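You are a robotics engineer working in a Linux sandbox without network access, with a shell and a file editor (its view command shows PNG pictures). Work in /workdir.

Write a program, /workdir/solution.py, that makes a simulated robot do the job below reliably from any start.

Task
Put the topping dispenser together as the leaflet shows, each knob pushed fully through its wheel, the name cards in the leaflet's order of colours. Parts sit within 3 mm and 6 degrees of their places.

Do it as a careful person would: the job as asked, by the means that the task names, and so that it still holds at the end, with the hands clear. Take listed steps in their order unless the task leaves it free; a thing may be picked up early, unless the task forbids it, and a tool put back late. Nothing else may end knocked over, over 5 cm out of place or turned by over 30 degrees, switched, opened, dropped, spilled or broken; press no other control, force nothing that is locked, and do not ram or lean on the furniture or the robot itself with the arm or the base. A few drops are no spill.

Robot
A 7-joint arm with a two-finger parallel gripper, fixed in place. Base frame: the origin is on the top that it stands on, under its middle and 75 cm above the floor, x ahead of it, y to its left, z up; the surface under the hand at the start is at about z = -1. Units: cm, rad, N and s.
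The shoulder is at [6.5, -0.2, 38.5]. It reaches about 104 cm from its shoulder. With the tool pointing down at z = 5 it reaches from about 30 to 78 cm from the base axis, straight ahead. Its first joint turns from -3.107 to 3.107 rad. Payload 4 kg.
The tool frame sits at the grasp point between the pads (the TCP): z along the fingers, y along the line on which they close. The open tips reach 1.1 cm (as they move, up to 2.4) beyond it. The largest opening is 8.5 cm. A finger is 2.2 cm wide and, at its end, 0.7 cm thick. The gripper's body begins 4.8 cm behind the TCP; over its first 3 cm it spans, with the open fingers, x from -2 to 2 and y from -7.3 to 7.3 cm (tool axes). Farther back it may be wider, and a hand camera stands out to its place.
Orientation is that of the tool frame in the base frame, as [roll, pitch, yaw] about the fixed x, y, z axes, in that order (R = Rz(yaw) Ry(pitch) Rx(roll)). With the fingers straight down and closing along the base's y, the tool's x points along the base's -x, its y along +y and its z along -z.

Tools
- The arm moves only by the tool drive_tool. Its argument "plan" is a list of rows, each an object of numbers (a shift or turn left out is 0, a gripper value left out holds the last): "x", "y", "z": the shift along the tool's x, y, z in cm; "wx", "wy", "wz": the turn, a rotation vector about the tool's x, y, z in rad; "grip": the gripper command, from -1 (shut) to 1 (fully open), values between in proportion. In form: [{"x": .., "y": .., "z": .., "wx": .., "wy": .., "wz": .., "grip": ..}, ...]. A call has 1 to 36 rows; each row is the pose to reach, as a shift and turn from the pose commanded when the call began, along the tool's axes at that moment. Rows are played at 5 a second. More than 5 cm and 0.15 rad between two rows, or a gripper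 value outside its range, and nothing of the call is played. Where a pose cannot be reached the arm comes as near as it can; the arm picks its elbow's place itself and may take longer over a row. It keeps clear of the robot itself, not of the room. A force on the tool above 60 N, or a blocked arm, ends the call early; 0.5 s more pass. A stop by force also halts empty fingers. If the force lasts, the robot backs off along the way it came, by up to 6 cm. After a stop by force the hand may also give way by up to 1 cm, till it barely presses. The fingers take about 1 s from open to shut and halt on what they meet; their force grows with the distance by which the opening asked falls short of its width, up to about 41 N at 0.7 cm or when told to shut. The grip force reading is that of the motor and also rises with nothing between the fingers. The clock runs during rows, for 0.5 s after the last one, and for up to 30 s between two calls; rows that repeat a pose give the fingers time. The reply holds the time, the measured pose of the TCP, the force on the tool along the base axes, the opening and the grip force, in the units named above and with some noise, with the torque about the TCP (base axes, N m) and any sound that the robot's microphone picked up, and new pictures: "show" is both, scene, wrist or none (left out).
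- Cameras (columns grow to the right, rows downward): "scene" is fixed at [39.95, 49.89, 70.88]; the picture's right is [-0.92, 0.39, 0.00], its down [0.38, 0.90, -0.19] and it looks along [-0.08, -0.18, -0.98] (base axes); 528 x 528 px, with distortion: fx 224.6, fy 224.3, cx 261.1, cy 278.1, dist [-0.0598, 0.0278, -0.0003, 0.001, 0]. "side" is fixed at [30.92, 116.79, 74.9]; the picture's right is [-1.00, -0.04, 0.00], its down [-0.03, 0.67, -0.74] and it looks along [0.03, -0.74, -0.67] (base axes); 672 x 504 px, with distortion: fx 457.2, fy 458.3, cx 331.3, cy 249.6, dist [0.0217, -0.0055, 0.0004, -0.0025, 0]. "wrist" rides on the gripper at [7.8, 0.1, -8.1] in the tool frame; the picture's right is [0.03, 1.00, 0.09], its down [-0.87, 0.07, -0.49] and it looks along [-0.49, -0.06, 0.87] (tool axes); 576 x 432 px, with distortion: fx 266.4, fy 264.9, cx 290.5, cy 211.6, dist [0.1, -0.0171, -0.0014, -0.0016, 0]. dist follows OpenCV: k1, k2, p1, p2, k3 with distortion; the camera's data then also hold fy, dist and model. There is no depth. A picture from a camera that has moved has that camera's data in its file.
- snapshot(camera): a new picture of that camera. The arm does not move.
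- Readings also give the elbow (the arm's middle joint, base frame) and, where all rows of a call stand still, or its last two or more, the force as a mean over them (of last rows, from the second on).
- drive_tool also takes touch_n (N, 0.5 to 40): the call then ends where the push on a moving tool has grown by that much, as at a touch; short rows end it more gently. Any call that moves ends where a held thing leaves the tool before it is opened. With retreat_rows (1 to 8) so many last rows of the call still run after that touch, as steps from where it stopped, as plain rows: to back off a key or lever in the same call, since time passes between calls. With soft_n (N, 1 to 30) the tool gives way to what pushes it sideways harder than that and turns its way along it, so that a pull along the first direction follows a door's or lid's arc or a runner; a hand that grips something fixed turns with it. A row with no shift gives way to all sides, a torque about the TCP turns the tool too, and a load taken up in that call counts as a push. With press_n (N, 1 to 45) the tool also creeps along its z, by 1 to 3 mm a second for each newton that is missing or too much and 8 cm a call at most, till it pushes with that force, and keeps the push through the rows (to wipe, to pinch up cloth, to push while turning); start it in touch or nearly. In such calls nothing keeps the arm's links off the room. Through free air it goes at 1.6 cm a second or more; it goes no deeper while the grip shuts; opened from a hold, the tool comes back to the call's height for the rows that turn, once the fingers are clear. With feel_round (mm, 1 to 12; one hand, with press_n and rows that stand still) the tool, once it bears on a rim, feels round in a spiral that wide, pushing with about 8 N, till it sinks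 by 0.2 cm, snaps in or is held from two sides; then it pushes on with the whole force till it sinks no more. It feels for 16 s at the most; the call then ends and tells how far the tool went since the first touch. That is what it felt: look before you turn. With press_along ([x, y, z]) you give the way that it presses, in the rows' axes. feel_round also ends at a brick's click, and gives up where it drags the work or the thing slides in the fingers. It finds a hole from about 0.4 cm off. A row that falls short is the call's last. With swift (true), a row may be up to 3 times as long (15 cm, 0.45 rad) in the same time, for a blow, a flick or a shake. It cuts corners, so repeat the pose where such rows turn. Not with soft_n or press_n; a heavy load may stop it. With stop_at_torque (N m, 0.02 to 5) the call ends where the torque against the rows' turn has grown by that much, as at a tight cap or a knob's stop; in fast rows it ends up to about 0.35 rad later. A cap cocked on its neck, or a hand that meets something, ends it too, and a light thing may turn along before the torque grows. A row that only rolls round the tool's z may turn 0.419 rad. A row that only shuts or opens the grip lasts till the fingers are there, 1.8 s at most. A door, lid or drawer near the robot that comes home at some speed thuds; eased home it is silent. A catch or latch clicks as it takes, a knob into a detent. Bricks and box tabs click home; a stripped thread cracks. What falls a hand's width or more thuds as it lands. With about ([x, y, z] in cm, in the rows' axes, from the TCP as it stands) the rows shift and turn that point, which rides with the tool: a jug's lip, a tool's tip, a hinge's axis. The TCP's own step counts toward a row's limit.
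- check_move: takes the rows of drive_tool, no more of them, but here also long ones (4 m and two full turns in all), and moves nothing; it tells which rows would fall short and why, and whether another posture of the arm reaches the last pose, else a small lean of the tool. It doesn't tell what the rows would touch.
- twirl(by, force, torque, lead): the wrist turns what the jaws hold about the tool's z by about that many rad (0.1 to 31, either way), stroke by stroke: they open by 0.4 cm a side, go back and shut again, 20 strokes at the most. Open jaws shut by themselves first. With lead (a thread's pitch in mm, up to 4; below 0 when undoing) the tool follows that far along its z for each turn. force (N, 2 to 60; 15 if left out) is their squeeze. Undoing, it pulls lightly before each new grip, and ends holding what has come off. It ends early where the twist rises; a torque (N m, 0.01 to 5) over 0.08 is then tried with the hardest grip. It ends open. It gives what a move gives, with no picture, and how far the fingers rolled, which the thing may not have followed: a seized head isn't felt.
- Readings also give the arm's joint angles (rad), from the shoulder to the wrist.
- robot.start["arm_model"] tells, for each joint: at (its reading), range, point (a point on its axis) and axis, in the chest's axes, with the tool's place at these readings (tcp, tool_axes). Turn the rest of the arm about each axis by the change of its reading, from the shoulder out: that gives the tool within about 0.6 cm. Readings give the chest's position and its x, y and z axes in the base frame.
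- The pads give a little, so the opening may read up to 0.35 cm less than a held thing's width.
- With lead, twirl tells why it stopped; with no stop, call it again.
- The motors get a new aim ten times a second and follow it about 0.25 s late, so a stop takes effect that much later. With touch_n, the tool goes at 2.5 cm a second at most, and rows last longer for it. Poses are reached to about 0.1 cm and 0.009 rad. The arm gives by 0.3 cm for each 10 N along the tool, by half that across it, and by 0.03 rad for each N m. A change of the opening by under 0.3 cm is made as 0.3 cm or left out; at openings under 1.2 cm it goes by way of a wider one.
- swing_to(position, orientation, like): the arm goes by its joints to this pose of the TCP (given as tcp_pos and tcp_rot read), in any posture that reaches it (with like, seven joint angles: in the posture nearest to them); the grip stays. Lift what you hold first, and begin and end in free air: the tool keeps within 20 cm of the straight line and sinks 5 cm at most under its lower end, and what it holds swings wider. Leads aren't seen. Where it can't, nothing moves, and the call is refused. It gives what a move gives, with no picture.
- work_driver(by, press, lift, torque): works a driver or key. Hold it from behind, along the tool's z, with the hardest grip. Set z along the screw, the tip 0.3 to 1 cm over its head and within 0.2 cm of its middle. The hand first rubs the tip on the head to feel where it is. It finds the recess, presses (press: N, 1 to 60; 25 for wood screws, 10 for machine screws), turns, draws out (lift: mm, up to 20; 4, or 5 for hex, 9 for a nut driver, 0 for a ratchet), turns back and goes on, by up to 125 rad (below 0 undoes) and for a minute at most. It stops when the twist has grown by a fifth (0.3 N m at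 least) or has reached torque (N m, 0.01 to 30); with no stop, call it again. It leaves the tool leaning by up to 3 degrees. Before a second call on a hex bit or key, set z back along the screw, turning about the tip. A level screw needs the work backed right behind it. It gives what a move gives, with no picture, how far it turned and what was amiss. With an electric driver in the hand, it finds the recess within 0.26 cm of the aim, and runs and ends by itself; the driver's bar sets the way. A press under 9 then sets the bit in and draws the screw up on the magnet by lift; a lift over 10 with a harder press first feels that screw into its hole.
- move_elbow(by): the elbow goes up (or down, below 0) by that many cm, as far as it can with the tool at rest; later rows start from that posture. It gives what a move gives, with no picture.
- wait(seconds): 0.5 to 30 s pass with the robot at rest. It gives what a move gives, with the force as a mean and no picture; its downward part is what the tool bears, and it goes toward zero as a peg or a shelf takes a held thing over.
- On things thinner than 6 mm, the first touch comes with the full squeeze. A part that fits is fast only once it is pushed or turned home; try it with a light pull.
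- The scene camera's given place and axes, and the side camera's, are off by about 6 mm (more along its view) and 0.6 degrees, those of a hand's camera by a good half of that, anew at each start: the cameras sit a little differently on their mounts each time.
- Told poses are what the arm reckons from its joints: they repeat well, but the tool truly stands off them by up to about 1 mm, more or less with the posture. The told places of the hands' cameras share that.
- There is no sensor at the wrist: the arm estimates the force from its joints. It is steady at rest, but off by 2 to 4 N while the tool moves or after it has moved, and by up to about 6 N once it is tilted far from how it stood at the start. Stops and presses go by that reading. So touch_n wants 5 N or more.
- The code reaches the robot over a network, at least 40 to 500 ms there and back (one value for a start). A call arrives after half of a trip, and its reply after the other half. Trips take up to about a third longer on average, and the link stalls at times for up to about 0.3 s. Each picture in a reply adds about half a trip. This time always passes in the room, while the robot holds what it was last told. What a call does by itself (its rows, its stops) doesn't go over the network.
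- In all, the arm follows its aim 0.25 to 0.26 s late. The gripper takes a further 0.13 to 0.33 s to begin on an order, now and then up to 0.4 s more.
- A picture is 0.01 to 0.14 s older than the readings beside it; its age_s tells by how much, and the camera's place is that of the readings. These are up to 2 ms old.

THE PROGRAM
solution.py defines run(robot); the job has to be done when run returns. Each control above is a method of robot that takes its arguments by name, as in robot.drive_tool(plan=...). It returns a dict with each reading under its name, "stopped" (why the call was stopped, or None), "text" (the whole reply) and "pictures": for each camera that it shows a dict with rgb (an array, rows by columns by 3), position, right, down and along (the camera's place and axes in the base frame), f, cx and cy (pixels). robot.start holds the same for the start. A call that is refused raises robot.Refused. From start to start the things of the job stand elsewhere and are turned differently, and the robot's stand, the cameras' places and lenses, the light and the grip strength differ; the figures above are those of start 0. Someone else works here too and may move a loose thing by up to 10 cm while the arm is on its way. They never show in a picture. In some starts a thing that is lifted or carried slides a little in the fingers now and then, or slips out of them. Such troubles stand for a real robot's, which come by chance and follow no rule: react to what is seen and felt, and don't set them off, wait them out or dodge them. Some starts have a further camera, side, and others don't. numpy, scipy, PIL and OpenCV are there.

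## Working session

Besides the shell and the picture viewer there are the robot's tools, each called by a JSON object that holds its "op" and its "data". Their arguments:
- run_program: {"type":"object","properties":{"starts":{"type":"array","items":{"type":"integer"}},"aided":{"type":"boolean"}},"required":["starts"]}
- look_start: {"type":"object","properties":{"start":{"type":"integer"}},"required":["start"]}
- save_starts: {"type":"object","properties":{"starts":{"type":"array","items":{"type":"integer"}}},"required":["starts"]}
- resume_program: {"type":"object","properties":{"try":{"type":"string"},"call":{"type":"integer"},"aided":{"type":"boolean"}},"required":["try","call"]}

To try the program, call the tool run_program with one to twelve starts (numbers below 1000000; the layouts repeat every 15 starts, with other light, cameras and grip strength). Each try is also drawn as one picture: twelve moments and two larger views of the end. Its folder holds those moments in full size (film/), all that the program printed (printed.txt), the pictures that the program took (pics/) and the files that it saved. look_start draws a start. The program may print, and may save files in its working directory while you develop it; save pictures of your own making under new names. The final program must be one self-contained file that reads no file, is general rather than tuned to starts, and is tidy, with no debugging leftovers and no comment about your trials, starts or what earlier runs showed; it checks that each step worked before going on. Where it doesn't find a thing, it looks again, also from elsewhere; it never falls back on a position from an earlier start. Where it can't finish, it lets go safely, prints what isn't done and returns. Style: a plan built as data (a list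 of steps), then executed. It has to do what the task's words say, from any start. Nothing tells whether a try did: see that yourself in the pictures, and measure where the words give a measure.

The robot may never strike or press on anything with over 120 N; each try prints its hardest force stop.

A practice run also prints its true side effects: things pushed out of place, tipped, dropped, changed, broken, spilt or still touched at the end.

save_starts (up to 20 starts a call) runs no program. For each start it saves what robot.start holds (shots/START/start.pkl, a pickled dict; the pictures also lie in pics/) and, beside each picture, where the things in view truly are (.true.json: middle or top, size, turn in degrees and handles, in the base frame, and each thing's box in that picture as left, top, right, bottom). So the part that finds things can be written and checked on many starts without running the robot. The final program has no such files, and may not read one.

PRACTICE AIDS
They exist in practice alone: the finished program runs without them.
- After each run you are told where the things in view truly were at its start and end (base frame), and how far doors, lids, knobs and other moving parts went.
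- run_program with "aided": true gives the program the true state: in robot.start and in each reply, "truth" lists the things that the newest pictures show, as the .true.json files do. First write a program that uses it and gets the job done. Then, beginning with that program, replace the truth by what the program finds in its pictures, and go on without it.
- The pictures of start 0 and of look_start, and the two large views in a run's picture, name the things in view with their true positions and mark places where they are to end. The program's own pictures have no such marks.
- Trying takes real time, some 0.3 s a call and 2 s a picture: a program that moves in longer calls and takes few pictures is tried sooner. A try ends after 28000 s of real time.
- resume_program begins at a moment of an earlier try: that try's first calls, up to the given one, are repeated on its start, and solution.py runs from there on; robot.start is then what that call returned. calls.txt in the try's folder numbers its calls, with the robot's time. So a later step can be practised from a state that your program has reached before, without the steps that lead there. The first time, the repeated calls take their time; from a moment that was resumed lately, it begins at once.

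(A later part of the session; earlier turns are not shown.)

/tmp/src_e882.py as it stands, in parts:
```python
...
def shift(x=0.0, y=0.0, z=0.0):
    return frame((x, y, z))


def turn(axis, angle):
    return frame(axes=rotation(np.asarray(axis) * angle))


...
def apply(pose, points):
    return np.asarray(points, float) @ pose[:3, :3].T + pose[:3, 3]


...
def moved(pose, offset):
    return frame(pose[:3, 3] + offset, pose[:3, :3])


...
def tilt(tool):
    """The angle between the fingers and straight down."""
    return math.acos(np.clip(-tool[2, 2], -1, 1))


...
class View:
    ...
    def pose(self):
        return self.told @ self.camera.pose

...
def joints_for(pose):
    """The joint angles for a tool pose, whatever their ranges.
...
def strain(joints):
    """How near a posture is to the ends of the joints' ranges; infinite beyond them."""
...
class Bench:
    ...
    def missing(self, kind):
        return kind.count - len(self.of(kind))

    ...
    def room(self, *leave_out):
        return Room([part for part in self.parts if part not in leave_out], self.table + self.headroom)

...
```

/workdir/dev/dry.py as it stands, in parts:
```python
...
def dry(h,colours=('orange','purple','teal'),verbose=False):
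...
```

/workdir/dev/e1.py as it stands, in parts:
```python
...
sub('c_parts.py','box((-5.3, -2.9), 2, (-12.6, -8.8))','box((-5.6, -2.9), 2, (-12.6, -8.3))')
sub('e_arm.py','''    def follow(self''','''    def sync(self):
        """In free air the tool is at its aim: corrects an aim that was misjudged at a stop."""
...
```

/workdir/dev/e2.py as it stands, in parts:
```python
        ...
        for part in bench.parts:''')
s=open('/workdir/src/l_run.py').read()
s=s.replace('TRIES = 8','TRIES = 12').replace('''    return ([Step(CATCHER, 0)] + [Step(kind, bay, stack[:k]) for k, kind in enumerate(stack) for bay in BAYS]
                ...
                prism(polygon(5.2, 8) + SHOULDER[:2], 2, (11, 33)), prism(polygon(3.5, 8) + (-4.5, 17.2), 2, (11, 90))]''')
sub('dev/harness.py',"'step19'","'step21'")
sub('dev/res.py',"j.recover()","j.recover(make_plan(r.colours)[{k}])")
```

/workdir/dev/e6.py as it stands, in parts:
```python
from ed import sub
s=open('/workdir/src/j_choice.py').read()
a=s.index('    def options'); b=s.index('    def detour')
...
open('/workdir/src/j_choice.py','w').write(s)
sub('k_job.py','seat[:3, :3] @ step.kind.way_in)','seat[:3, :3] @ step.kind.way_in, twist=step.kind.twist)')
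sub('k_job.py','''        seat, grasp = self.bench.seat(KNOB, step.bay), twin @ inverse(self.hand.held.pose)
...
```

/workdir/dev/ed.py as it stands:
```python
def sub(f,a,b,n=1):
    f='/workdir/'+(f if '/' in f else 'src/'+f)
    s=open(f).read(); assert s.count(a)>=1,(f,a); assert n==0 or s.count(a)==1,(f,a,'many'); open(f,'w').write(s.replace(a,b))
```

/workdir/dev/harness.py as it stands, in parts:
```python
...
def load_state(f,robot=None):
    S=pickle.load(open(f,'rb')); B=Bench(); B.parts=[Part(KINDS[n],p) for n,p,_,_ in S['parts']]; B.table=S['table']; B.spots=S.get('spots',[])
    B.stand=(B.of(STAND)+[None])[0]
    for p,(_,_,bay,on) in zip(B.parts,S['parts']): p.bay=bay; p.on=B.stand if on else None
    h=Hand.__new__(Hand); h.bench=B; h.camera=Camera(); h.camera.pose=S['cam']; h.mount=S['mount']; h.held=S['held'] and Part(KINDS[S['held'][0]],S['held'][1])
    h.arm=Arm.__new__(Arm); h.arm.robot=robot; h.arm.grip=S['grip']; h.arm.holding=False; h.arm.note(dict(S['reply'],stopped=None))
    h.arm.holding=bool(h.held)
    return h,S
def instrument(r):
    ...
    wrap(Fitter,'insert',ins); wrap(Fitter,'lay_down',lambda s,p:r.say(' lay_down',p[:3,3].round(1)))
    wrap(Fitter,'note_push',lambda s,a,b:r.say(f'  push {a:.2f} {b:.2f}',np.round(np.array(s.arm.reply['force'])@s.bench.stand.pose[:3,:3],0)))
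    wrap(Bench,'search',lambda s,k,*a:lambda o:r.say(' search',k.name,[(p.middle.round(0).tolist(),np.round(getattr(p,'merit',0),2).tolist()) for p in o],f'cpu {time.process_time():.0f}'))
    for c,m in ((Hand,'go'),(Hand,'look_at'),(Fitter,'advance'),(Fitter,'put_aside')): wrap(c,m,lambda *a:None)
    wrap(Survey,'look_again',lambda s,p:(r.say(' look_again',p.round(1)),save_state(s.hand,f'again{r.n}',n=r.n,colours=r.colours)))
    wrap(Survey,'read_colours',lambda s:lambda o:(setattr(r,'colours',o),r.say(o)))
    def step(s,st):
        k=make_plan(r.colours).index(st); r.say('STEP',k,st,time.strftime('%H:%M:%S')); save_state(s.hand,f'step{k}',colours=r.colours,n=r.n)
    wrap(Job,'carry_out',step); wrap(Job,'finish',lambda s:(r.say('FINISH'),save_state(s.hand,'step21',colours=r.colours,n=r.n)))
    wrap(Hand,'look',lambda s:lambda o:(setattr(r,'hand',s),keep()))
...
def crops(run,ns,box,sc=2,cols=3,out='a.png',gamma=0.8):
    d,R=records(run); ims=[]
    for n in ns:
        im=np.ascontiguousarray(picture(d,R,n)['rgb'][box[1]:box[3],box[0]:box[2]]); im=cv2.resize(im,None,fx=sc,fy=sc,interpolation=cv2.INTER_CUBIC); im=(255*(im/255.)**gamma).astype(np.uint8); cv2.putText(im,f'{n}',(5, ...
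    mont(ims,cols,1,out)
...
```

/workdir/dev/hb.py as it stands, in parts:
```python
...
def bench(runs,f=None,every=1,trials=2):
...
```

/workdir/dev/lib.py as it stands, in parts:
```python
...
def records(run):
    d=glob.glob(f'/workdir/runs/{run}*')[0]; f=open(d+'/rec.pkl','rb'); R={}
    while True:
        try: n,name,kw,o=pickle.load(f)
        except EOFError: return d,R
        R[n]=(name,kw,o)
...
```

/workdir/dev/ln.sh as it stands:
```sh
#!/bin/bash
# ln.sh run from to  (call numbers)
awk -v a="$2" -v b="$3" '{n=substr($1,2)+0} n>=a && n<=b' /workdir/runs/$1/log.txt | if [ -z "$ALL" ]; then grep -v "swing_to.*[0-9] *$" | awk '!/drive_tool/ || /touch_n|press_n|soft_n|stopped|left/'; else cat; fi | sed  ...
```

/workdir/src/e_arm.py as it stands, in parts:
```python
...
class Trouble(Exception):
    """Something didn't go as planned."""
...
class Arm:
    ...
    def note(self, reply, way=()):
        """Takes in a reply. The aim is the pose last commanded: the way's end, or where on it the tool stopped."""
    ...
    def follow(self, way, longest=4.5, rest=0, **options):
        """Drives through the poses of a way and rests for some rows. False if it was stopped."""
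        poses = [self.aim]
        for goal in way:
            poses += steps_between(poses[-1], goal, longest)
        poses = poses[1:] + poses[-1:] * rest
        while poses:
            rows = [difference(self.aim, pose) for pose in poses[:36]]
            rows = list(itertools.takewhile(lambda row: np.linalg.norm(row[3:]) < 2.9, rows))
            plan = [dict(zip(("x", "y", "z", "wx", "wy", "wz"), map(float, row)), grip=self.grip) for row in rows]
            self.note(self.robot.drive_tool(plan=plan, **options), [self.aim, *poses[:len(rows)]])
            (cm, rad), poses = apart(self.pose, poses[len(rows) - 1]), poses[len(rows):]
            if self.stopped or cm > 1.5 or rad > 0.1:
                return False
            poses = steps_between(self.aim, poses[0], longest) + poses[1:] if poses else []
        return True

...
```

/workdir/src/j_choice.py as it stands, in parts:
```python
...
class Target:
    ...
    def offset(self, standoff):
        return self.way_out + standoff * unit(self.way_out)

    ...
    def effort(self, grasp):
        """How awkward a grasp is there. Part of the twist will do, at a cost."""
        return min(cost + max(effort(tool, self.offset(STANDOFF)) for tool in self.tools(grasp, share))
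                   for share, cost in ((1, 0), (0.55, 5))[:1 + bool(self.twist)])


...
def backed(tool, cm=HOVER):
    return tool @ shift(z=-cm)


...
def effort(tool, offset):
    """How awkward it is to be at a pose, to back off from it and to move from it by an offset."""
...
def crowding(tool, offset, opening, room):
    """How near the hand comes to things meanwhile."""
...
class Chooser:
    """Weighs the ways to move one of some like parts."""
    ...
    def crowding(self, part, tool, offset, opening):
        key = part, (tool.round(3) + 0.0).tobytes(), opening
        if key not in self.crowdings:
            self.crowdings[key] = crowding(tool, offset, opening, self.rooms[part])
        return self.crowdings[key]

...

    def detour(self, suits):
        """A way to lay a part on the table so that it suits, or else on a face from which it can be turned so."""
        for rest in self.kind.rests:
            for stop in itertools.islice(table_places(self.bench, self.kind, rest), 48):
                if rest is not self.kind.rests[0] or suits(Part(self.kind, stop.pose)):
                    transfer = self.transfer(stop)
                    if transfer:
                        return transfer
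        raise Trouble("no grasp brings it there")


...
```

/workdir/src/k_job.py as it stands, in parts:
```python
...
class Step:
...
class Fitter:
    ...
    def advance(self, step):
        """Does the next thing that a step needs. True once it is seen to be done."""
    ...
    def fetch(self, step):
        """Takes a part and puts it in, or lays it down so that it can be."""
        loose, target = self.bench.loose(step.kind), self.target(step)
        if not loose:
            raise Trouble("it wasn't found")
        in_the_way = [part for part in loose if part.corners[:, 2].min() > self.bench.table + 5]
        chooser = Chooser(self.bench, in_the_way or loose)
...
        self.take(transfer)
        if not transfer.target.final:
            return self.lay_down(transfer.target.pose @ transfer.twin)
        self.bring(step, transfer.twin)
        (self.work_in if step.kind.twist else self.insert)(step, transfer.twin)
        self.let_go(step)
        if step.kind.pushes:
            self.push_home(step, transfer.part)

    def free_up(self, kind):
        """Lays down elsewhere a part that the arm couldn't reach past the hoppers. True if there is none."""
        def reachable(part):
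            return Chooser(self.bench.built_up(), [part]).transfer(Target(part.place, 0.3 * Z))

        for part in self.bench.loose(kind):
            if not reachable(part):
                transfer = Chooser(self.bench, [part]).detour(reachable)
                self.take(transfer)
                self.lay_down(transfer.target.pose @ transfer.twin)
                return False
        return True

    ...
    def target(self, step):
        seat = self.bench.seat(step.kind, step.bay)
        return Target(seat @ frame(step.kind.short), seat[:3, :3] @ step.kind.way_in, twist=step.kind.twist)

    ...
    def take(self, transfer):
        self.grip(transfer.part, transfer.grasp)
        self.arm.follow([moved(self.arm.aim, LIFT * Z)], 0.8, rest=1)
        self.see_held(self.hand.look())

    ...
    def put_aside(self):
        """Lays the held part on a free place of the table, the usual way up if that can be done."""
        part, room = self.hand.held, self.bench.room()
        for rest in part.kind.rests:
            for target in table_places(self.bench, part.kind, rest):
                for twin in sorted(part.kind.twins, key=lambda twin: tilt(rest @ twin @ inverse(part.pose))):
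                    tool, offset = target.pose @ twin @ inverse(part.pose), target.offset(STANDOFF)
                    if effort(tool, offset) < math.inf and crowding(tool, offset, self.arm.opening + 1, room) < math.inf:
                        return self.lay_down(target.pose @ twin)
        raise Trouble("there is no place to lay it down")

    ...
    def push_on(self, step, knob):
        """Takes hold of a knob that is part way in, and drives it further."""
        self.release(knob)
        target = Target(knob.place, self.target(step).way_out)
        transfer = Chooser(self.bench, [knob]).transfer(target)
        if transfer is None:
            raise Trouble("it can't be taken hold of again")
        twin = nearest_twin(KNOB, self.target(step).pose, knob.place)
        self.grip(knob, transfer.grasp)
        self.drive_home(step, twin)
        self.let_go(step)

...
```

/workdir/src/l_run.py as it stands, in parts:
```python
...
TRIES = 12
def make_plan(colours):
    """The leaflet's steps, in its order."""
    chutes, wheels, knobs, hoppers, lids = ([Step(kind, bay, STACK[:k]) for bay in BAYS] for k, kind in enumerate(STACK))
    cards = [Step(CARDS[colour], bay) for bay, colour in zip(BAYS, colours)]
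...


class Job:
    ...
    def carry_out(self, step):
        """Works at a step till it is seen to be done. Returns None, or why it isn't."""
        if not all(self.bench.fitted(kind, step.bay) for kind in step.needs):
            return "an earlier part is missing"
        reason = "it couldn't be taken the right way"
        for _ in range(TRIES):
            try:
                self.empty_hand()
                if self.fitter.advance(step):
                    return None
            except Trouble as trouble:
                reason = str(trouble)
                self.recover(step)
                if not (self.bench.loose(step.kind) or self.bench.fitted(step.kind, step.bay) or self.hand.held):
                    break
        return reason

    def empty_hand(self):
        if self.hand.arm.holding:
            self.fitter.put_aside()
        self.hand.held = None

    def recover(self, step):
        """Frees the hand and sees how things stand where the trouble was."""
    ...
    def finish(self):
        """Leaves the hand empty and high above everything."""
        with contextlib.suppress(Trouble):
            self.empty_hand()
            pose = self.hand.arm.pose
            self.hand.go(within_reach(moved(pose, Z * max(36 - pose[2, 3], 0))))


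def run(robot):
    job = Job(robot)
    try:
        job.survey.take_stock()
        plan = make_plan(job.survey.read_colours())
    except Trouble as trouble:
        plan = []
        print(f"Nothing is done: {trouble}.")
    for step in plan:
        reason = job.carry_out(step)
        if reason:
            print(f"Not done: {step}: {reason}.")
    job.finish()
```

```bash
cd /workdir/dev; cat > t48.py <<'E'
from dry import *
h,S=load_state(f'/workdir/runs/031_start34/mine/step0.pkl'); B=h.bench
mp=make_plan; import dry as D; D.make_plan=lambda c:mp(c)[:8]; dry(h); F=Fitter(h); tg=F.target(Step(KNOB,-1)); print(apply(tg.pose,KNOB_HEAD*Y))
for g in KNOB.grasps:
    t=tg.pose@g.pose
    if not g.cost and tilt(t)<0.02:
        for a in range(-40,41,10): t=tg.pose@shift(y=-1)@turn(Y,a*DEG)@g.pose; print(a,joints_for(t).round(2),[round(strain(joints_for(p)),1) for p in (t,backed(t),moved(t,tg.offset(3)))],round(effort(t,tg.offset(3)),1),round(crowding(t,tg.offset(3),2.65,B.room()),1))
E
python t48.py | sed 's/np.float..//g'
```

```text
[29.598 12.873 11.707]
-40 [-0.84  0.88 -0.67  2.48 -0.92  0.21 -0.35] [(1.2), (0.3), (0.4)] 3.6 0.4
-30 [-0.71  0.76 -0.76  2.52 -0.38  0.07 -1.11] [inf, (0.7), (0.5)] inf 0.4
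-20 [-0.42  0.61 -0.64  2.51  0.    0.07 -1.71] [inf, (0.8), (0.4)] inf 0.4
-10 [ 0.    0.49 -0.36  2.47 -0.    0.15 -1.91] [(0.8), (0.3), (0.2)] 0.9 0.4
0 [ 0.48  0.47 -0.    2.39 -0.    0.28 -2.07] [(0.2), (0.0), (0.0)] 0.2 0.3
10 [ 0.72  0.52  0.09  2.29  0.22  0.45 -2.43] [(0.1), (0.1), (0.0)] 0.2 0.4
20 [ 0.78  0.6  -0.    2.18  0.4   0.65 -2.73] [(0.7), (0.5), (0.3)] 1.0 0.4
30 [ 0.88  0.71 -0.    2.06  0.43  0.85 -2.83] [(0.9), (0.7), (0.6)] 1.7 0.4
40 [ 0.95  0.83  0.    1.93  0.44  1.04 -2.89] [(1.0), (0.8), (0.7)] 2.4 0.4
-40 [-0.84  0.88 -0.67  2.48 -0.92  0.21  2.79] [(2.0), (1.3), (1.0)] 3.4 0.4
-30 [-0.71  0.76 -0.76  2.52 -0.38  0.07  2.03] [inf, (0.9), (0.5)] inf 0.4
-20 [-0.42  0.61 -0.64  2.51  0.    0.07  1.43] [inf, (0.8), (0.4)] inf 0.4
-10 [ 0.    0.49 -0.36  2.47 -0.    0.15  1.24] [(0.8), (0.3), (0.2)] 0.9 0.4
0 [ 0.48  0.47 -0.    2.39 -0.    0.28  1.07] [(0.2), (0.0), (0.0)] 0.2 0.3
10 [0.72 0.52 0.09 2.29 0.22 0.45 0.71] [(0.1), (0.0), (0.0)] 0.2 0.4
20 [ 0.78  0.6  -0.    2.18  0.4   0.65  0.41] [(0.0), (0.0), (0.0)] 0.4 0.4
30 [ 0.88  0.71 -0.    2.06  0.43  0.85  0.31] [(0.0), (0.0), (0.0)] 1.1 0.4
40 [0.95 0.83 0.   1.93 0.44 1.04 0.25] [(0.0), (0.0), (0.0)] 2.4 0.4
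```

```bash
cd /workdir/dev; cat > e7.py <<'E'
from ed import sub
sub('j_choice.py','''        raise Trouble("no grasp brings it there")
''','''        return None
''')
sub('k_job.py','''        self.take(transfer)
        if not transfer.target.final:
''','''        if transfer is None:
            raise Trouble("no grasp brings it there")
        self.take(transfer)
        if not transfer.target.final:
''')
sub('k_job.py','''            if not reachable(part):
                transfer = Chooser(self.bench, [part]).detour(reachable)
''','''            transfer = not reachable(part) and Chooser(self.bench, [part]).detour(reachable, kind.rests[:1])
            if transfer:
''')
sub('k_job.py','''        transfer = chooser.transfer(target) or chooser.detour(lambda part: Chooser(self.bench, [part]).transfer(target))
''','''        transfer = chooser.transfer(target) or chooser.detour(lambda part: Chooser(self.bench, [part]).transfer(target),
                                                              step.kind.rests)
''')
sub('j_choice.py','def detour(self, suits):','def detour(self, suits, rests):')
sub('j_choice.py','''        for rest in self.kind.rests:
            for stop''','''        for rest in rests:
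            for stop''')
sub('j_choice.py','rest is not self.kind.rests[0]','rest is not rests[0]')
sub('k_job.py','''        for rest in part.kind.rests:
''','''        for rest in (*part.kind.rests, self.arm.pose @ part.pose):
''')
sub('e_arm.py','''            self.note(self.robot.drive_tool(plan=plan, **options), [self.aim, *poses[:len(rows)]])
''','''            try:
                self.note(self.robot.drive_tool(plan=plan, **options), [self.aim, *poses[:len(rows)]])
            except self.robot.Refused as refusal:
                raise Trouble(f"a move was refused ({refusal})") from refusal
''')
s=open('/workdir/src/l_run.py').read()
a=s.index('        reason = "it couldn'); b=s.index('    def empty_hand')
s=s[:a]+'''        troubles = ["it doesn't sit in its place"]
        for _ in range(TRIES):
            try:
                self.empty_hand()
                if self.fitter.advance(step):
                    return None
            except Trouble as trouble:
                troubles.append(str(trouble))
                self.recover(step)
                if troubles.count(str(trouble)) > (1 if self.bench.missing(step.kind) else 3):
                    break
        return troubles[-1]

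'''+s[b:]
s=s.replace('''    """The leaflet's steps, in its order."""''','''    """The leaflet's steps in its order; then the outer parts once more, to see that they still sit."""''')
s=s.replace('''    return [Step(CATCHER, 0), Step(LID), *chutes, *wheels, *knobs, Step(HOPPER), *hoppers, *lids, *cards]
''','''    return [catcher, Step(LID), *chutes, *wheels, *knobs, Step(HOPPER), *hoppers, *lids, *cards, catcher, *knobs, *lids]
''').replace('''    cards = [Step''','''    catcher, cards = Step(CATCHER, 0), [Step''')
s=s.replace('''    for step in plan:
        reason = job.carry_out(step)
        if reason:
            print(f"Not done: {step}: {reason}.")
    job.finish()
''','''    reasons = {step: job.carry_out(step) for step in plan}
    job.finish()
    for step, reason in reasons.items():
        if reason:
            print(f"Not done: {step}: {reason}.")
''')
open('/workdir/src/l_run.py','w').write(s)
sub('dev/harness.py',"k=make_plan(r.colours).index(st); r.say","k=r.k=make_plan(r.colours).index(st,r.__dict__.get('k',0)); r.say")
sub('dev/harness.py',"'step21'","'step99'")
E
python e7.py; python dry.py 031_start36; python mk.py
```

```text
031_start36 [37.  6.] 72 crum0.7 chut0.4 chut0.3 chut0.4 whee1.0 whee1.5 whee5.3 knob1.1 knob1.5 knob1.7 hopp0.2 hopp0.3 hopp0.4 lid0.1 lid0.1 lid2.7 oran4.0 purp2.7 teal1.8 8s
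```

{"op": "run_program", "data": {"starts": [39,44]}}

```text
start 39: the program ran to its end; ended at 172 s after 61 calls; force stops 1, the hardest at 60 N; side effects: td tray is still touched; picture: runs/032_start39/film.png
truly, at the start (base frame, cm): topping dispenser stand middle [24.9, 18.4, 3.8], turned 79.0 degrees; crumb catcher middle [45.4, 23.7, 0.3], turned 95.0 degrees; granola name card middle [22.5, 61.5, 1.6], turned 113.0 degrees; wheel chute middle [46.1, 43.3, 2.8], turned 97.0 degrees; portion wheel middle [20.0, 45.9, 1.5], turned 107.0 degrees; dispenser knob middle [34.2, 48.8, 1.7], turned 80.0 degrees; topping hopper middle [56.3, -14.8, 5.2], turned 97.0 degrees; hopper lid middle [51.3, 3.0, 1.1], turned 101.0 degrees; raisins name card middle [25.5, 54.5, 1.6], turned -66.0 degrees; wheel chute middle [9.9, 43.5, 2.8], turned 119.0 degrees; portion wheel middle [43.0, 55.3, 1.5], turned 85.0 degrees; dispenser knob middle [32.3, 57.0, 1.7], turned 111.0 degrees; topping hopper middle [42.1, -18.6, 5.2], turned 85.0 degrees; hopper lid middle [39.6, -0.4, 1.1], turned 121.0 degrees; almonds name card middle [28.5, 47.5, 1.6], turned 113.0 degrees; wheel chute middle [44.2, 64.4, 2.8], turned 68.0 degrees
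truly, at the end (base frame, cm): topping dispenser stand middle [24.9, 18.4, 3.8], turned 79.0 degrees; crumb catcher middle [39.2, 15.6, 1.9], turned 79.0 degrees; granola name card middle [22.5, 61.5, 1.6], turned 113.0 degrees; wheel chute middle [46.1, 43.3, 2.8], turned 97.0 degrees; portion wheel middle [20.0, 45.9, 1.5], turned 107.0 degrees; dispenser knob middle [34.2, 48.8, 1.7], turned 80.0 degrees; topping hopper middle [56.3, -14.8, 5.2], turned 97.0 degrees; hopper lid middle [51.3, 3.0, 1.1], turned 101.0 degrees; raisins name card middle [25.5, 54.5, 1.6], turned -66.0 degrees; wheel chute middle [9.9, 43.5, 2.8], turned 119.0 degrees; portion wheel middle [43.0, 55.3, 1.5], turned 85.0 degrees; dispenser knob middle [32.3, 57.0, 1.7], turned 111.0 degrees; topping hopper middle [42.1, -18.6, 5.2], turned 85.0 degrees; hopper lid middle [39.5, -0.9, 1.1], turned 121.0 degrees; almonds name card middle [28.5, 47.5, 1.6], turned 113.0 degrees; wheel chute middle [44.2, 64.4, 2.8], turned 68.0 degrees
[61] crumb catcher (middle): the arm didn't get there (stopped in row 3: the force on the tool passed its limit at 60 N (the readings are from after the stop); the commanded pose is now the measured one)
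Not done: crumb catcher (middle): there is no place to lay it down.
Not done: lids within reach: there is no place to lay it down.
Not done: chute (left): there is no place to lay it down.
Not done: chute (middle): there is no place to lay it down.
Not done: chute (right): there is no place to lay it down.
Not done: wheel (left): an earlier part is missing.
Not done: wheel (middle): an earlier part is missing.
Not done: wheel (right): an earlier part is missing.
Not done: knob (left): an earlier part is missing.
Not done: knob (middle): an earlier part is missing.
Not done: knob (right): an earlier part is missing.
Not done: hoppers within reach: there is no place to lay it down.
Not done: hopper (left): an earlier part is missing.
Not done: hopper (middle): an earlier part is missing.
Not done: hopper (right): an earlier part is missing.
Not done: lid (left): an earlier part is missing.
Not done: lid (middle): an earlier part is missing.
Not done: lid (right): an earlier part is missing.
Not done: orange card (left): there is no place to lay it down.
Not done: purple card (middle): there is no place to lay it down.
Not done: teal card (right): there is no place to lay it down.

start 44: the program ran to its end; ended at 1825 s after 698 calls; force stops 0; side effects: none; picture: runs/032_start44/film.png
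truly, at the start (base frame, cm): topping dispenser stand middle [22.5, 20.6, 4.0], turned 105.0 degrees; crumb catcher middle [39.7, 18.6, 0.5], turned 100.0 degrees; granola name card middle [27.1, 50.2, 1.8], turned -82.0 degrees; wheel chute middle [11.9, 46.4, 3.0], turned 108.0 degrees; portion wheel middle [14.1, 54.2, 1.8], turned 97.0 degrees; dispenser knob middle [33.2, 50.3, 2.0], turned 111.0 degrees; topping hopper middle [48.6, -19.6, 5.5], turned 109.0 degrees; hopper lid middle [46.5, -4.9, 1.4], turned 106.0 degrees; raisins name card middle [26.1, 57.7, 1.8], turned 96.0 degrees; wheel chute middle [32.5, 39.8, 3.0], turned 45.0 degrees; portion wheel middle [8.8, 64.8, 1.8], turned 58.0 degrees; dispenser knob middle [32.7, 58.6, 2.0], turned 98.0 degrees; topping hopper middle [32.0, -18.2, 5.5], turned 105.0 degrees; hopper lid middle [33.2, -3.4, 1.4], turned 81.0 degrees; almonds name card middle [25.1, 65.2, 1.8], turned -82.0 degrees; wheel chute middle [46.3, 44.1, 3.0], turned 91.0 degrees
truly, at the end (base frame, cm): topping dispenser stand middle [22.3, 20.5, 4.0], turned 105.0 degrees; crumb catcher middle [23.5, 20.8, 1.1], turned 105.0 degrees; granola name card middle [27.0, 50.3, 1.8], turned -83.0 degrees; wheel chute middle [23.7, 10.1, 10.0], turned 104.0 degrees; portion wheel middle [23.8, 10.0, 11.9], turned 104.0 degrees; dispenser knob middle [25.3, 10.4, 11.8], turned 104.0 degrees; topping hopper middle [23.7, 10.1, 18.4], turned 102.0 degrees; hopper lid middle [23.8, 10.1, 25.0], turned 102.0 degrees; raisins name card middle [26.1, 57.7, 1.8], turned 96.0 degrees; wheel chute middle [23.4, 41.9, 2.5], turned -78.0 degrees; portion wheel middle [21.4, 20.2, 12.5], turned 105.0 degrees; dispenser knob middle [26.3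, 21.3, 10.6], turned 101.0 degrees; topping hopper middle [22.7, -18.5, 5.5], turned 106.0 degrees; hopper lid middle [33.2, -3.4, 1.4], turned 81.0 degrees; almonds name card middle [49.7, -18.9, -0.1], turned -78.0 degrees; wheel chute middle [21.2, 20.2, 10.2], turned 105.0 degrees
[125] chute (right): it isn't where it was
[134] chute (right): no grasp brings it there
[142] chute (right): no grasp brings it there
[151] chute (right): no grasp brings it there
[159] chute (right): no grasp brings it there
[266] knob (middle): it slipped out of the fingers
[315] knob (middle): it isn't where it was
[326] knob (middle): it isn't where it was
[347] knob (middle): it isn't where it was
[404] knob (middle): it isn't where it was
[416] hopper (left): it isn't where it was
[464] orange card (left): no grasp brings it there
[473] orange card (left): no grasp brings it there
[481] orange card (left): no grasp brings it there
[489] orange card (left): no grasp brings it there
[497] purple card (middle): no grasp brings it there
[505] purple card (middle): no grasp brings it there
[513] purple card (middle): no grasp brings it there
[521] purple card (middle): no grasp brings it there
[543] teal card (right): it can't be made out between the fingers
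[565] teal card (right): it isn't where it was
[574] teal card (right): no grasp brings it there
[582] teal card (right): no grasp brings it there
[591] teal card (right): no grasp brings it there
[599] teal card (right): no grasp brings it there
[643] knob (middle): it isn't where it was
[652] knob (middle): no grasp brings it there
[660] knob (middle): no grasp brings it there
[668] knob (middle): no grasp brings it there
[677] knob (middle): no grasp brings it there
Not done: chute (right): no grasp brings it there.
Not done: wheel (right): an earlier part is missing.
Not done: knob (middle): no grasp brings it there.
Not done: knob (right): an earlier part is missing.
Not done: hopper (middle): an earlier part is missing.
Not done: hopper (right): an earlier part is missing.
Not done: lid (middle): an earlier part is missing.
Not done: lid (right): an earlier part is missing.
Not done: orange card (left): no grasp brings it there.
Not done: purple card (middle): no grasp brings it there.
Not done: teal card (right): no grasp brings it there.
```

```bash
cd /workdir; ALL=1 W=200 dev/ln.sh 032_start39 44 64 | grep -v "search\|STEP [1-9]\|put_aside"
```

```text
[44 swing_to 0 [30.27 52.63 16.6 ] F [0.7, 0.5, -0.3] w 8.51 0 
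[46 swing_to 0 [11.94 53.81 13. ] F [1.6, 0.5, -0.1] w 8.51 0.1 
[47 3 [11.92 53.77 9.37] F [0.6, 1.7, 0.5] w 8.51 0.2 
[48 settle leaflet 0.91 0.08 -0.03 0.22 / -0.3 0.1 0.2
[48 ('orange', 'purple', 'teal')
[48 STEP 0 crumb catcher (middle) 11:34:45
[48 take crumb catcher [45.4 23.6 -0.6] tilt 0 w 0.3
[49 2 [11.94 53.79 9.38] F [0.6, 1.7, 0.4] w 2.36 0.1 
[50 1 [11.93 53.76 12.97] F [1.8, 1.3, 0.3] w 2.36 0.1 
[51 swing_to 0 [50.9 24.16 13.03] F [-0.4, 1.0, -0.4] w 2.36 0.1 
[52 3 [50.87 24.1 9.25] F [-0.5, 0.3, 0.5] w 2.36 0.1 
[53 settle crumb catcher 0.87 0 0.01 0 / -0.1 0.1 0.0
[54 3 t9 [50.85 24.16 2.35] F [1.4, 0.0, 1.6] w 2.36 0 
[55 2 [50.83 24.15 2.34] F [1.4, 0.0, 1.6] w 0.29 28.7 
[56 5 [50.85 24.17 4.84] F [1.0, 0.3, -3.1] w 0.29 28.7 
[57 held 0.72 0 0.01 0 / 0.1 0.2 0.1
[58 1 [50.84 24.14 7.99] F [0.2, 0.5, -1.1] w 0.29 28.2 
[59 swing_to 0 [44.56 14.69 8.04] F [0.1, 0.6, -1.0] w 0.29 28.6 
[60 stand 0.63 0 -0.02 0 / 0 0 -0.0
[61 3 [44.65 14.61 4.02] F [-0.5, 1.1, -1.3] w 0.32 28.7 stopped in row 3: the force on the tool passed its limit at 60 N (the readings are from after the stop); the commanded pose is now the measured
[61 TROUBLE in go the arm didn't get there (stopped in row 3: the force on the tool passed its limit at 60 N (the readings are from after the stop); the commanded pose is now the measured one)
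[61 FINISH
```

View /workdir/runs/032_start39/film.png

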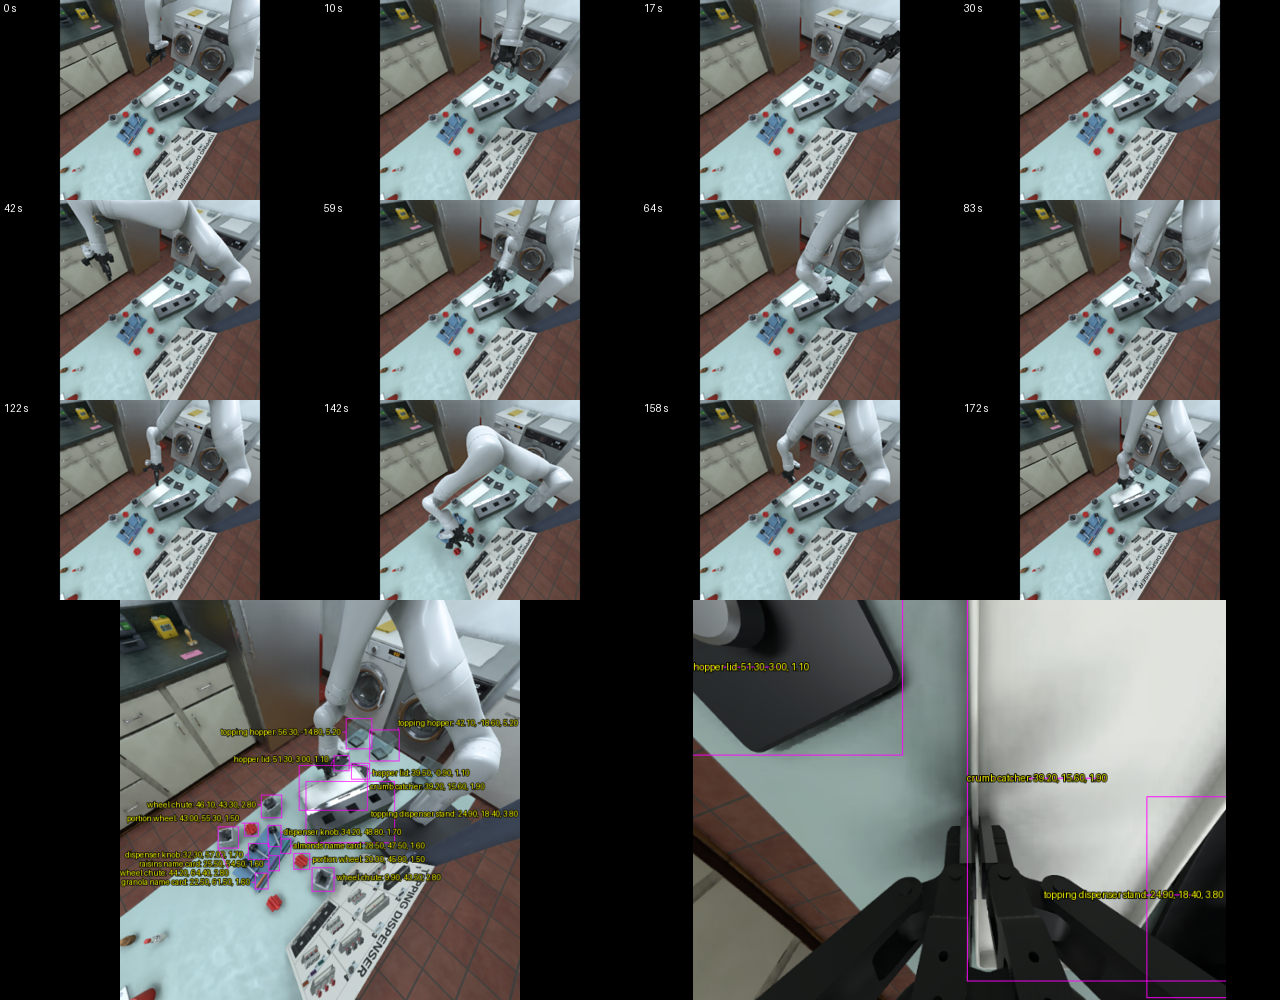

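```bash
cd /workdir; W=170 dev/ln.sh 032_start44 118 135; echo; W=120 dev/ln.sh 032_start44 195 280
```

```text
[122 stand 0.84 0 0.01 -0.01 / 0 0.0 0.0
[122 measure chute (middle) 0.92 0.03 0.10 -0.02 / 0.3 -0.1 0.3
[122 STEP 4 chute (right) 11:36:20
[122 take chute [32.6 39.8 -0.3] tilt 0 w 5.6
[125 settle chute 0 0 0 0 / 0 0.0 0.0
[125 TROUBLE in grip it isn't where it was
[125 look_again [32.6 39.9 12. ]
[134 settle wheel 0.72 0 -0.01 0 / 0 -0.1 0.2
[134 settle wheel 0.71 0.03 0.03 -0.01 / 0.1 -0.1 0.0
[134 settle orange card 0.93 0.22 0.06 0 / -0.1 0.1 -0.5
[134 settle purple card 0.92 0.02 0.03 0.01 / -0.1 0 -0.2
[134 settle knob 0.78 0.04 -0.05 0.01 / -0.2 -2.6 0.0
[134 settle knob 0.77 0.03 0 0 / 0.7 1.1 0.3
[134 settle knob 0.8 0.02 -0.01 0 / 0.8 0 1.0
[134 settle stand 0.8 -0.04 0.01 0 / -0.2 0 -0.1
[134 search chute [([23.0, 42.0, 3.0], [0.58, 37.0])] cpu 89
[134 TROUBLE in advance no grasp brings it there
[134 look_again [25.3 37.8 23.4]

[197 held 0.52 0.01 0.01 0 / 0 -0.1 -0.1
[197 stand 0.9 -0.04 0.03 0 / 0 0 -0.1
[197 host 0.81 0 -0.03 0 / -0.1 0 -0.1
[198 3 t9 [21.58 20.31 19.55] F [-0.4, 2.2, -1.0] w 2.52 24.6 
[199 held 0.54 0.02 0 0 / 0 -0.1 -0.1
[199 stand 0.91 -0.02 -0.02 0 / 0 0 0.0
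[199 host 0.75 0.01 0.02 0 / 0 0 -0.1
[199 insert tilt 9 [21.52 20.34 15.48]
[201 20 t8 [21.52 20.34 15.56] F [-1.2, 1.0, 3.0] w 2.52 25.3 
[201 inserted wheel (middle) probes 1 [-0.01 -0. 0.08]
[206 stand 0.88 0.03 0 -0.01 / 0 0.0 0.0
[206 host 0.92 0.03 0.04 0 / 0 0 -0.2
[206 measure wheel (middle) 0.73 -0.08 0 -0.03 / -0.4 -7.7 -0.4
[206 STEP 7 wheel (right) 11:38:45
[206 STEP 8 knob (left) 11:38:45
[206 take knob [33.1 50.3 2. ] tilt 1 w 1.95
[209 settle knob 0.81 0.01 -0.04 -0.01 / 1.3 -0.5 -1.1
[210 3 t9 [36.36 51.48 5.08] F [-1.0, 0.8, -0.5] w 3.19 0 
[213 held 0.75 0.02 0.01 0 / -0.2 0.4 0.4
[216 held 0.79 0 0.01 0 / 0 -0.4 0.1
[216 stand 0.82 0.02 -0.01 0.01 / 0 0 -0.2
[216 host 0.68 -0.03 -0.02 0 / -0.1 0 0.0
[217 3 t9 [34.63 12.91 14.94] F [-0.6, 1.0, -1.3] w 1.89 22.5 
[218 held 0.76 0.01 0.01 0 / 0.1 0.1 -0.1
[218 stand 0.79 -0.04 0 0 / 0 0.0 0.1
[218 host 0.72 0 0.01 0 / 0 0.1 0.0
[220 held 0.71 0.01 0 0 / 0.1 0.1 -0.1
[220 stand 0.85 0.02 -0.02 0 / 0 0.0 -0.0
[220 host 0.72 0.01 0 0 / 0 0.0 0.1
[221 push -4.90 0.13 [ 0. -2. 1.]
[222 push -4.51 0.24 [ 2. -2. 2.]
[223 push -4.09 0.32 [ 0. -7. 2.]
[224 push -3.68 0.41 [ 1. -7. 2.]
[225 push -3.27 0.44 [ 1. -5. 5.]
[226 push -2.81 0.39 [ 1. -7. 3.]
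[227 push -2.38 0.43 [-0. -4. 2.]
[228 push -1.98 0.45 [ 1. -6. 2.]
[229 push -1.52 0.39 [ 1. -4. 1.]
[230 push -1.14 0.47 [ 1. -8. 4.]
[231 push -0.73 0.44 [ 2. -5. 4.]
[232 push -0.32 0.44 [-0. -3. 2.]
[233 push 0.02 0.52 [-0. -6. 4.]
[234 push 0.06 0.56 [-1. -8. 8.]
[236 stand 0.69 0.02 0.03 0 / 0 0.0 -0.3
[236 host 0.78 -0.06 0.17 0 / -0.1 0 0.4
[236 push 0.50 -6.99 [-1. -0. -0.]
[238 stand 0.65 0 0.05 0 / 0 0 0.3
[238 host 0.74 -0.02 -0.01 0 / -0.1 0.1 -0.4
[238 push 0.56 -1.15 [-1. -3. 1.]
[244 stand 0.76 0.03 -0.03 0 / 0 0 -0.2
[244 host 0.91 0.05 -0.08 0.01 / 0 0 0.1
[244 measure knob (left) 0.46 -0.05 -0.11 -0.05 / 1.0 2.9 -0.2
[244 STEP 9 knob (middle) 11:42:54
[244 take knob [32.7 58.6 2. ] tilt 0 w 1.95
[247 settle knob 0.81 -0.06 0 -0.01 / 0.5 2.0 -1.0
[248 3 t9 [36.1 59.06 5.09] F [-0.5, 1.1, 0.6] w 3.13 0 
[251 held 0.76 0.03 0.01 0 / -0.3 0.6 0.5
[254 held 0.7 0.05 0 0 / -0.1 0.9 -0.1
[254 stand 0.8 -0.04 0.01 0 / 0 0 0.0
[254 host 0.77 -0.06 -0.01 0 / 0 0 -0.0
[255 3 t9 [31.86 22.9 14.91] F [-0.5, -0.8, 0.5] w 1.89 22.2 
[256 held 0.71 0.01 0 0 / 0.1 0.1 -0.1
[256 stand 0.86 -0.01 0.03 0 / 0 0.0 -0.0
[256 host 0.75 0 -0.01 0 / 0 0.1 -0.0
[258 held 0.76 0.01 0 0 / 0 -0.1 -0.1
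[258 stand 0.9 0.01 -0.04 0 / 0 0.0 0.0
[258 host 0.72 -0.03 0 0 / 0 0 -0.2
[259 push -4.91 0.11 [1. 0. 2.]
[260 push -4.42 0.12 [ 0. -2. 0.]
[261 push -3.95 0.14 [ 1. -3. 1.]
[262 push -3.60 0.30 [ 0. -5. 3.]
[263 push -3.42 0.61 [ 1. -8. 6.]
[264 push -3.24 0.68 [ -2. -11. 4.]
[265 push -2.99 0.59 [ -1. -10. 4.]
[266 24 [27.81 22.75 14.51] F [-1.8, -1.9, 0.6] w 0.23 0.1 stopped in row 15: the held thing left the tool; the commande
[266 TROUBLE in advance it slipped out of the fingers
[266 look_again [27.8 22.8 14.5]
[275 settle stand 0.8 -0.01 0.03 0 / -0.1 0 0.0
[275 search knob [] cpu 124
[275 search knob [([7.0, 11.0, 1.0], [0.55, 100.0])] cpu 164
[275 take knob [32.6 66.3 2. ] tilt 19 w 1.95
[278 settle knob 0.76 0.01 0.03 -0.01 / 0.2 -0.2 0.4
[279 3 t9 [36.05 65.65 4.89] F [-2.4, 0.2, -2.3] w 3.13 0.1 
```

View /workdir/runs/032_start44/film.png

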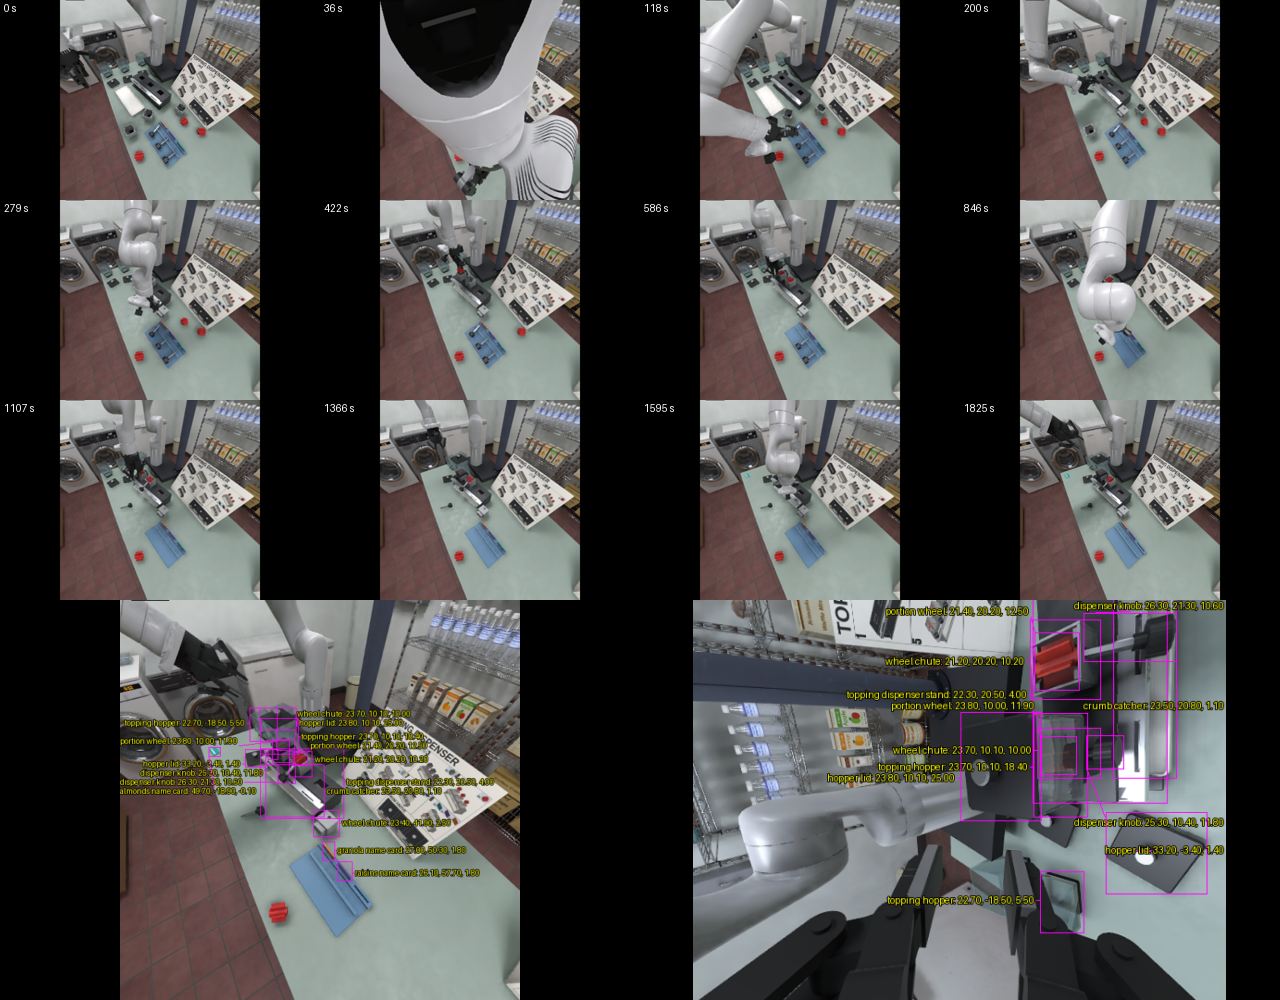

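```bash
cd /workdir; ALL=1 W=170 dev/ln.sh 032_start44 119 133 | grep -v "stand\|measure"; cd dev; python -c "
from harness import *
d,R=records('032_start44'); ns=[n for n in range(95,136) if R[n][0]=='snapshot']; print(ns)
print([(n,R[n][2]['text'][-150:]) for n in range(60,135) if 'sound' in R[n][2]['text'].lower() and R[n][0]!='snapshot'][:4])
crops('032_start44',[ns[0],ns[3]]+ns[-7:],(0,0,576,432),sc=0.8,cols=3)
"
```

```text
[119 5 [23.2 20.83 18.79] F [-0.7, -0.2, 1.7] w 6.28 0.1 
[121 swing_to 0 [30.44 18.54 19.5 ] F [-3.3, -0.5, 0.7] w 6.28 0.1 
[122 STEP 4 chute (right) 11:36:20
[122 take chute [32.6 39.8 -0.3] tilt 0 w 5.6
[123 2 [30.45 18.54 19.46] F [-3.2, 0.0, 0.9] w 7.2 0.1 
[124 swing_to 0 [32.57 39.86 12.03] F [0.6, 1.8, 0.3] w 7.2 0.1 
[125 settle chute 0 0 0 0 / 0 0.0 0.0
[125 TROUBLE in grip it isn't where it was
[125 look_again [32.6 39.9 12. ]
[126 2 [32.59 39.84 18.1 ] F [-1.5, -0.5, 1.1] w 7.2 0 
[127 swing_to 0 [28.89 36.41 24.01] F [-1.0, -0.3, -1.1] w 7.2 0.1 
[129 swing_to 0 [36.44 33.53 23.35] F [-1.2, 0.1, 0.6] w 7.2 0 
[131 swing_to 0 [35.41 47.13 23.26] F [-1.3, 0.1, 0.3] w 7.2 0 
[133 swing_to 0 [25.28 37.77 23.37] F [-0.1, 1.0, -0.1] w 7.2 0 
[96, 101, 103, 106, 110, 113, 115, 120, 122, 125, 128, 130, 132, 134]
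[]
```

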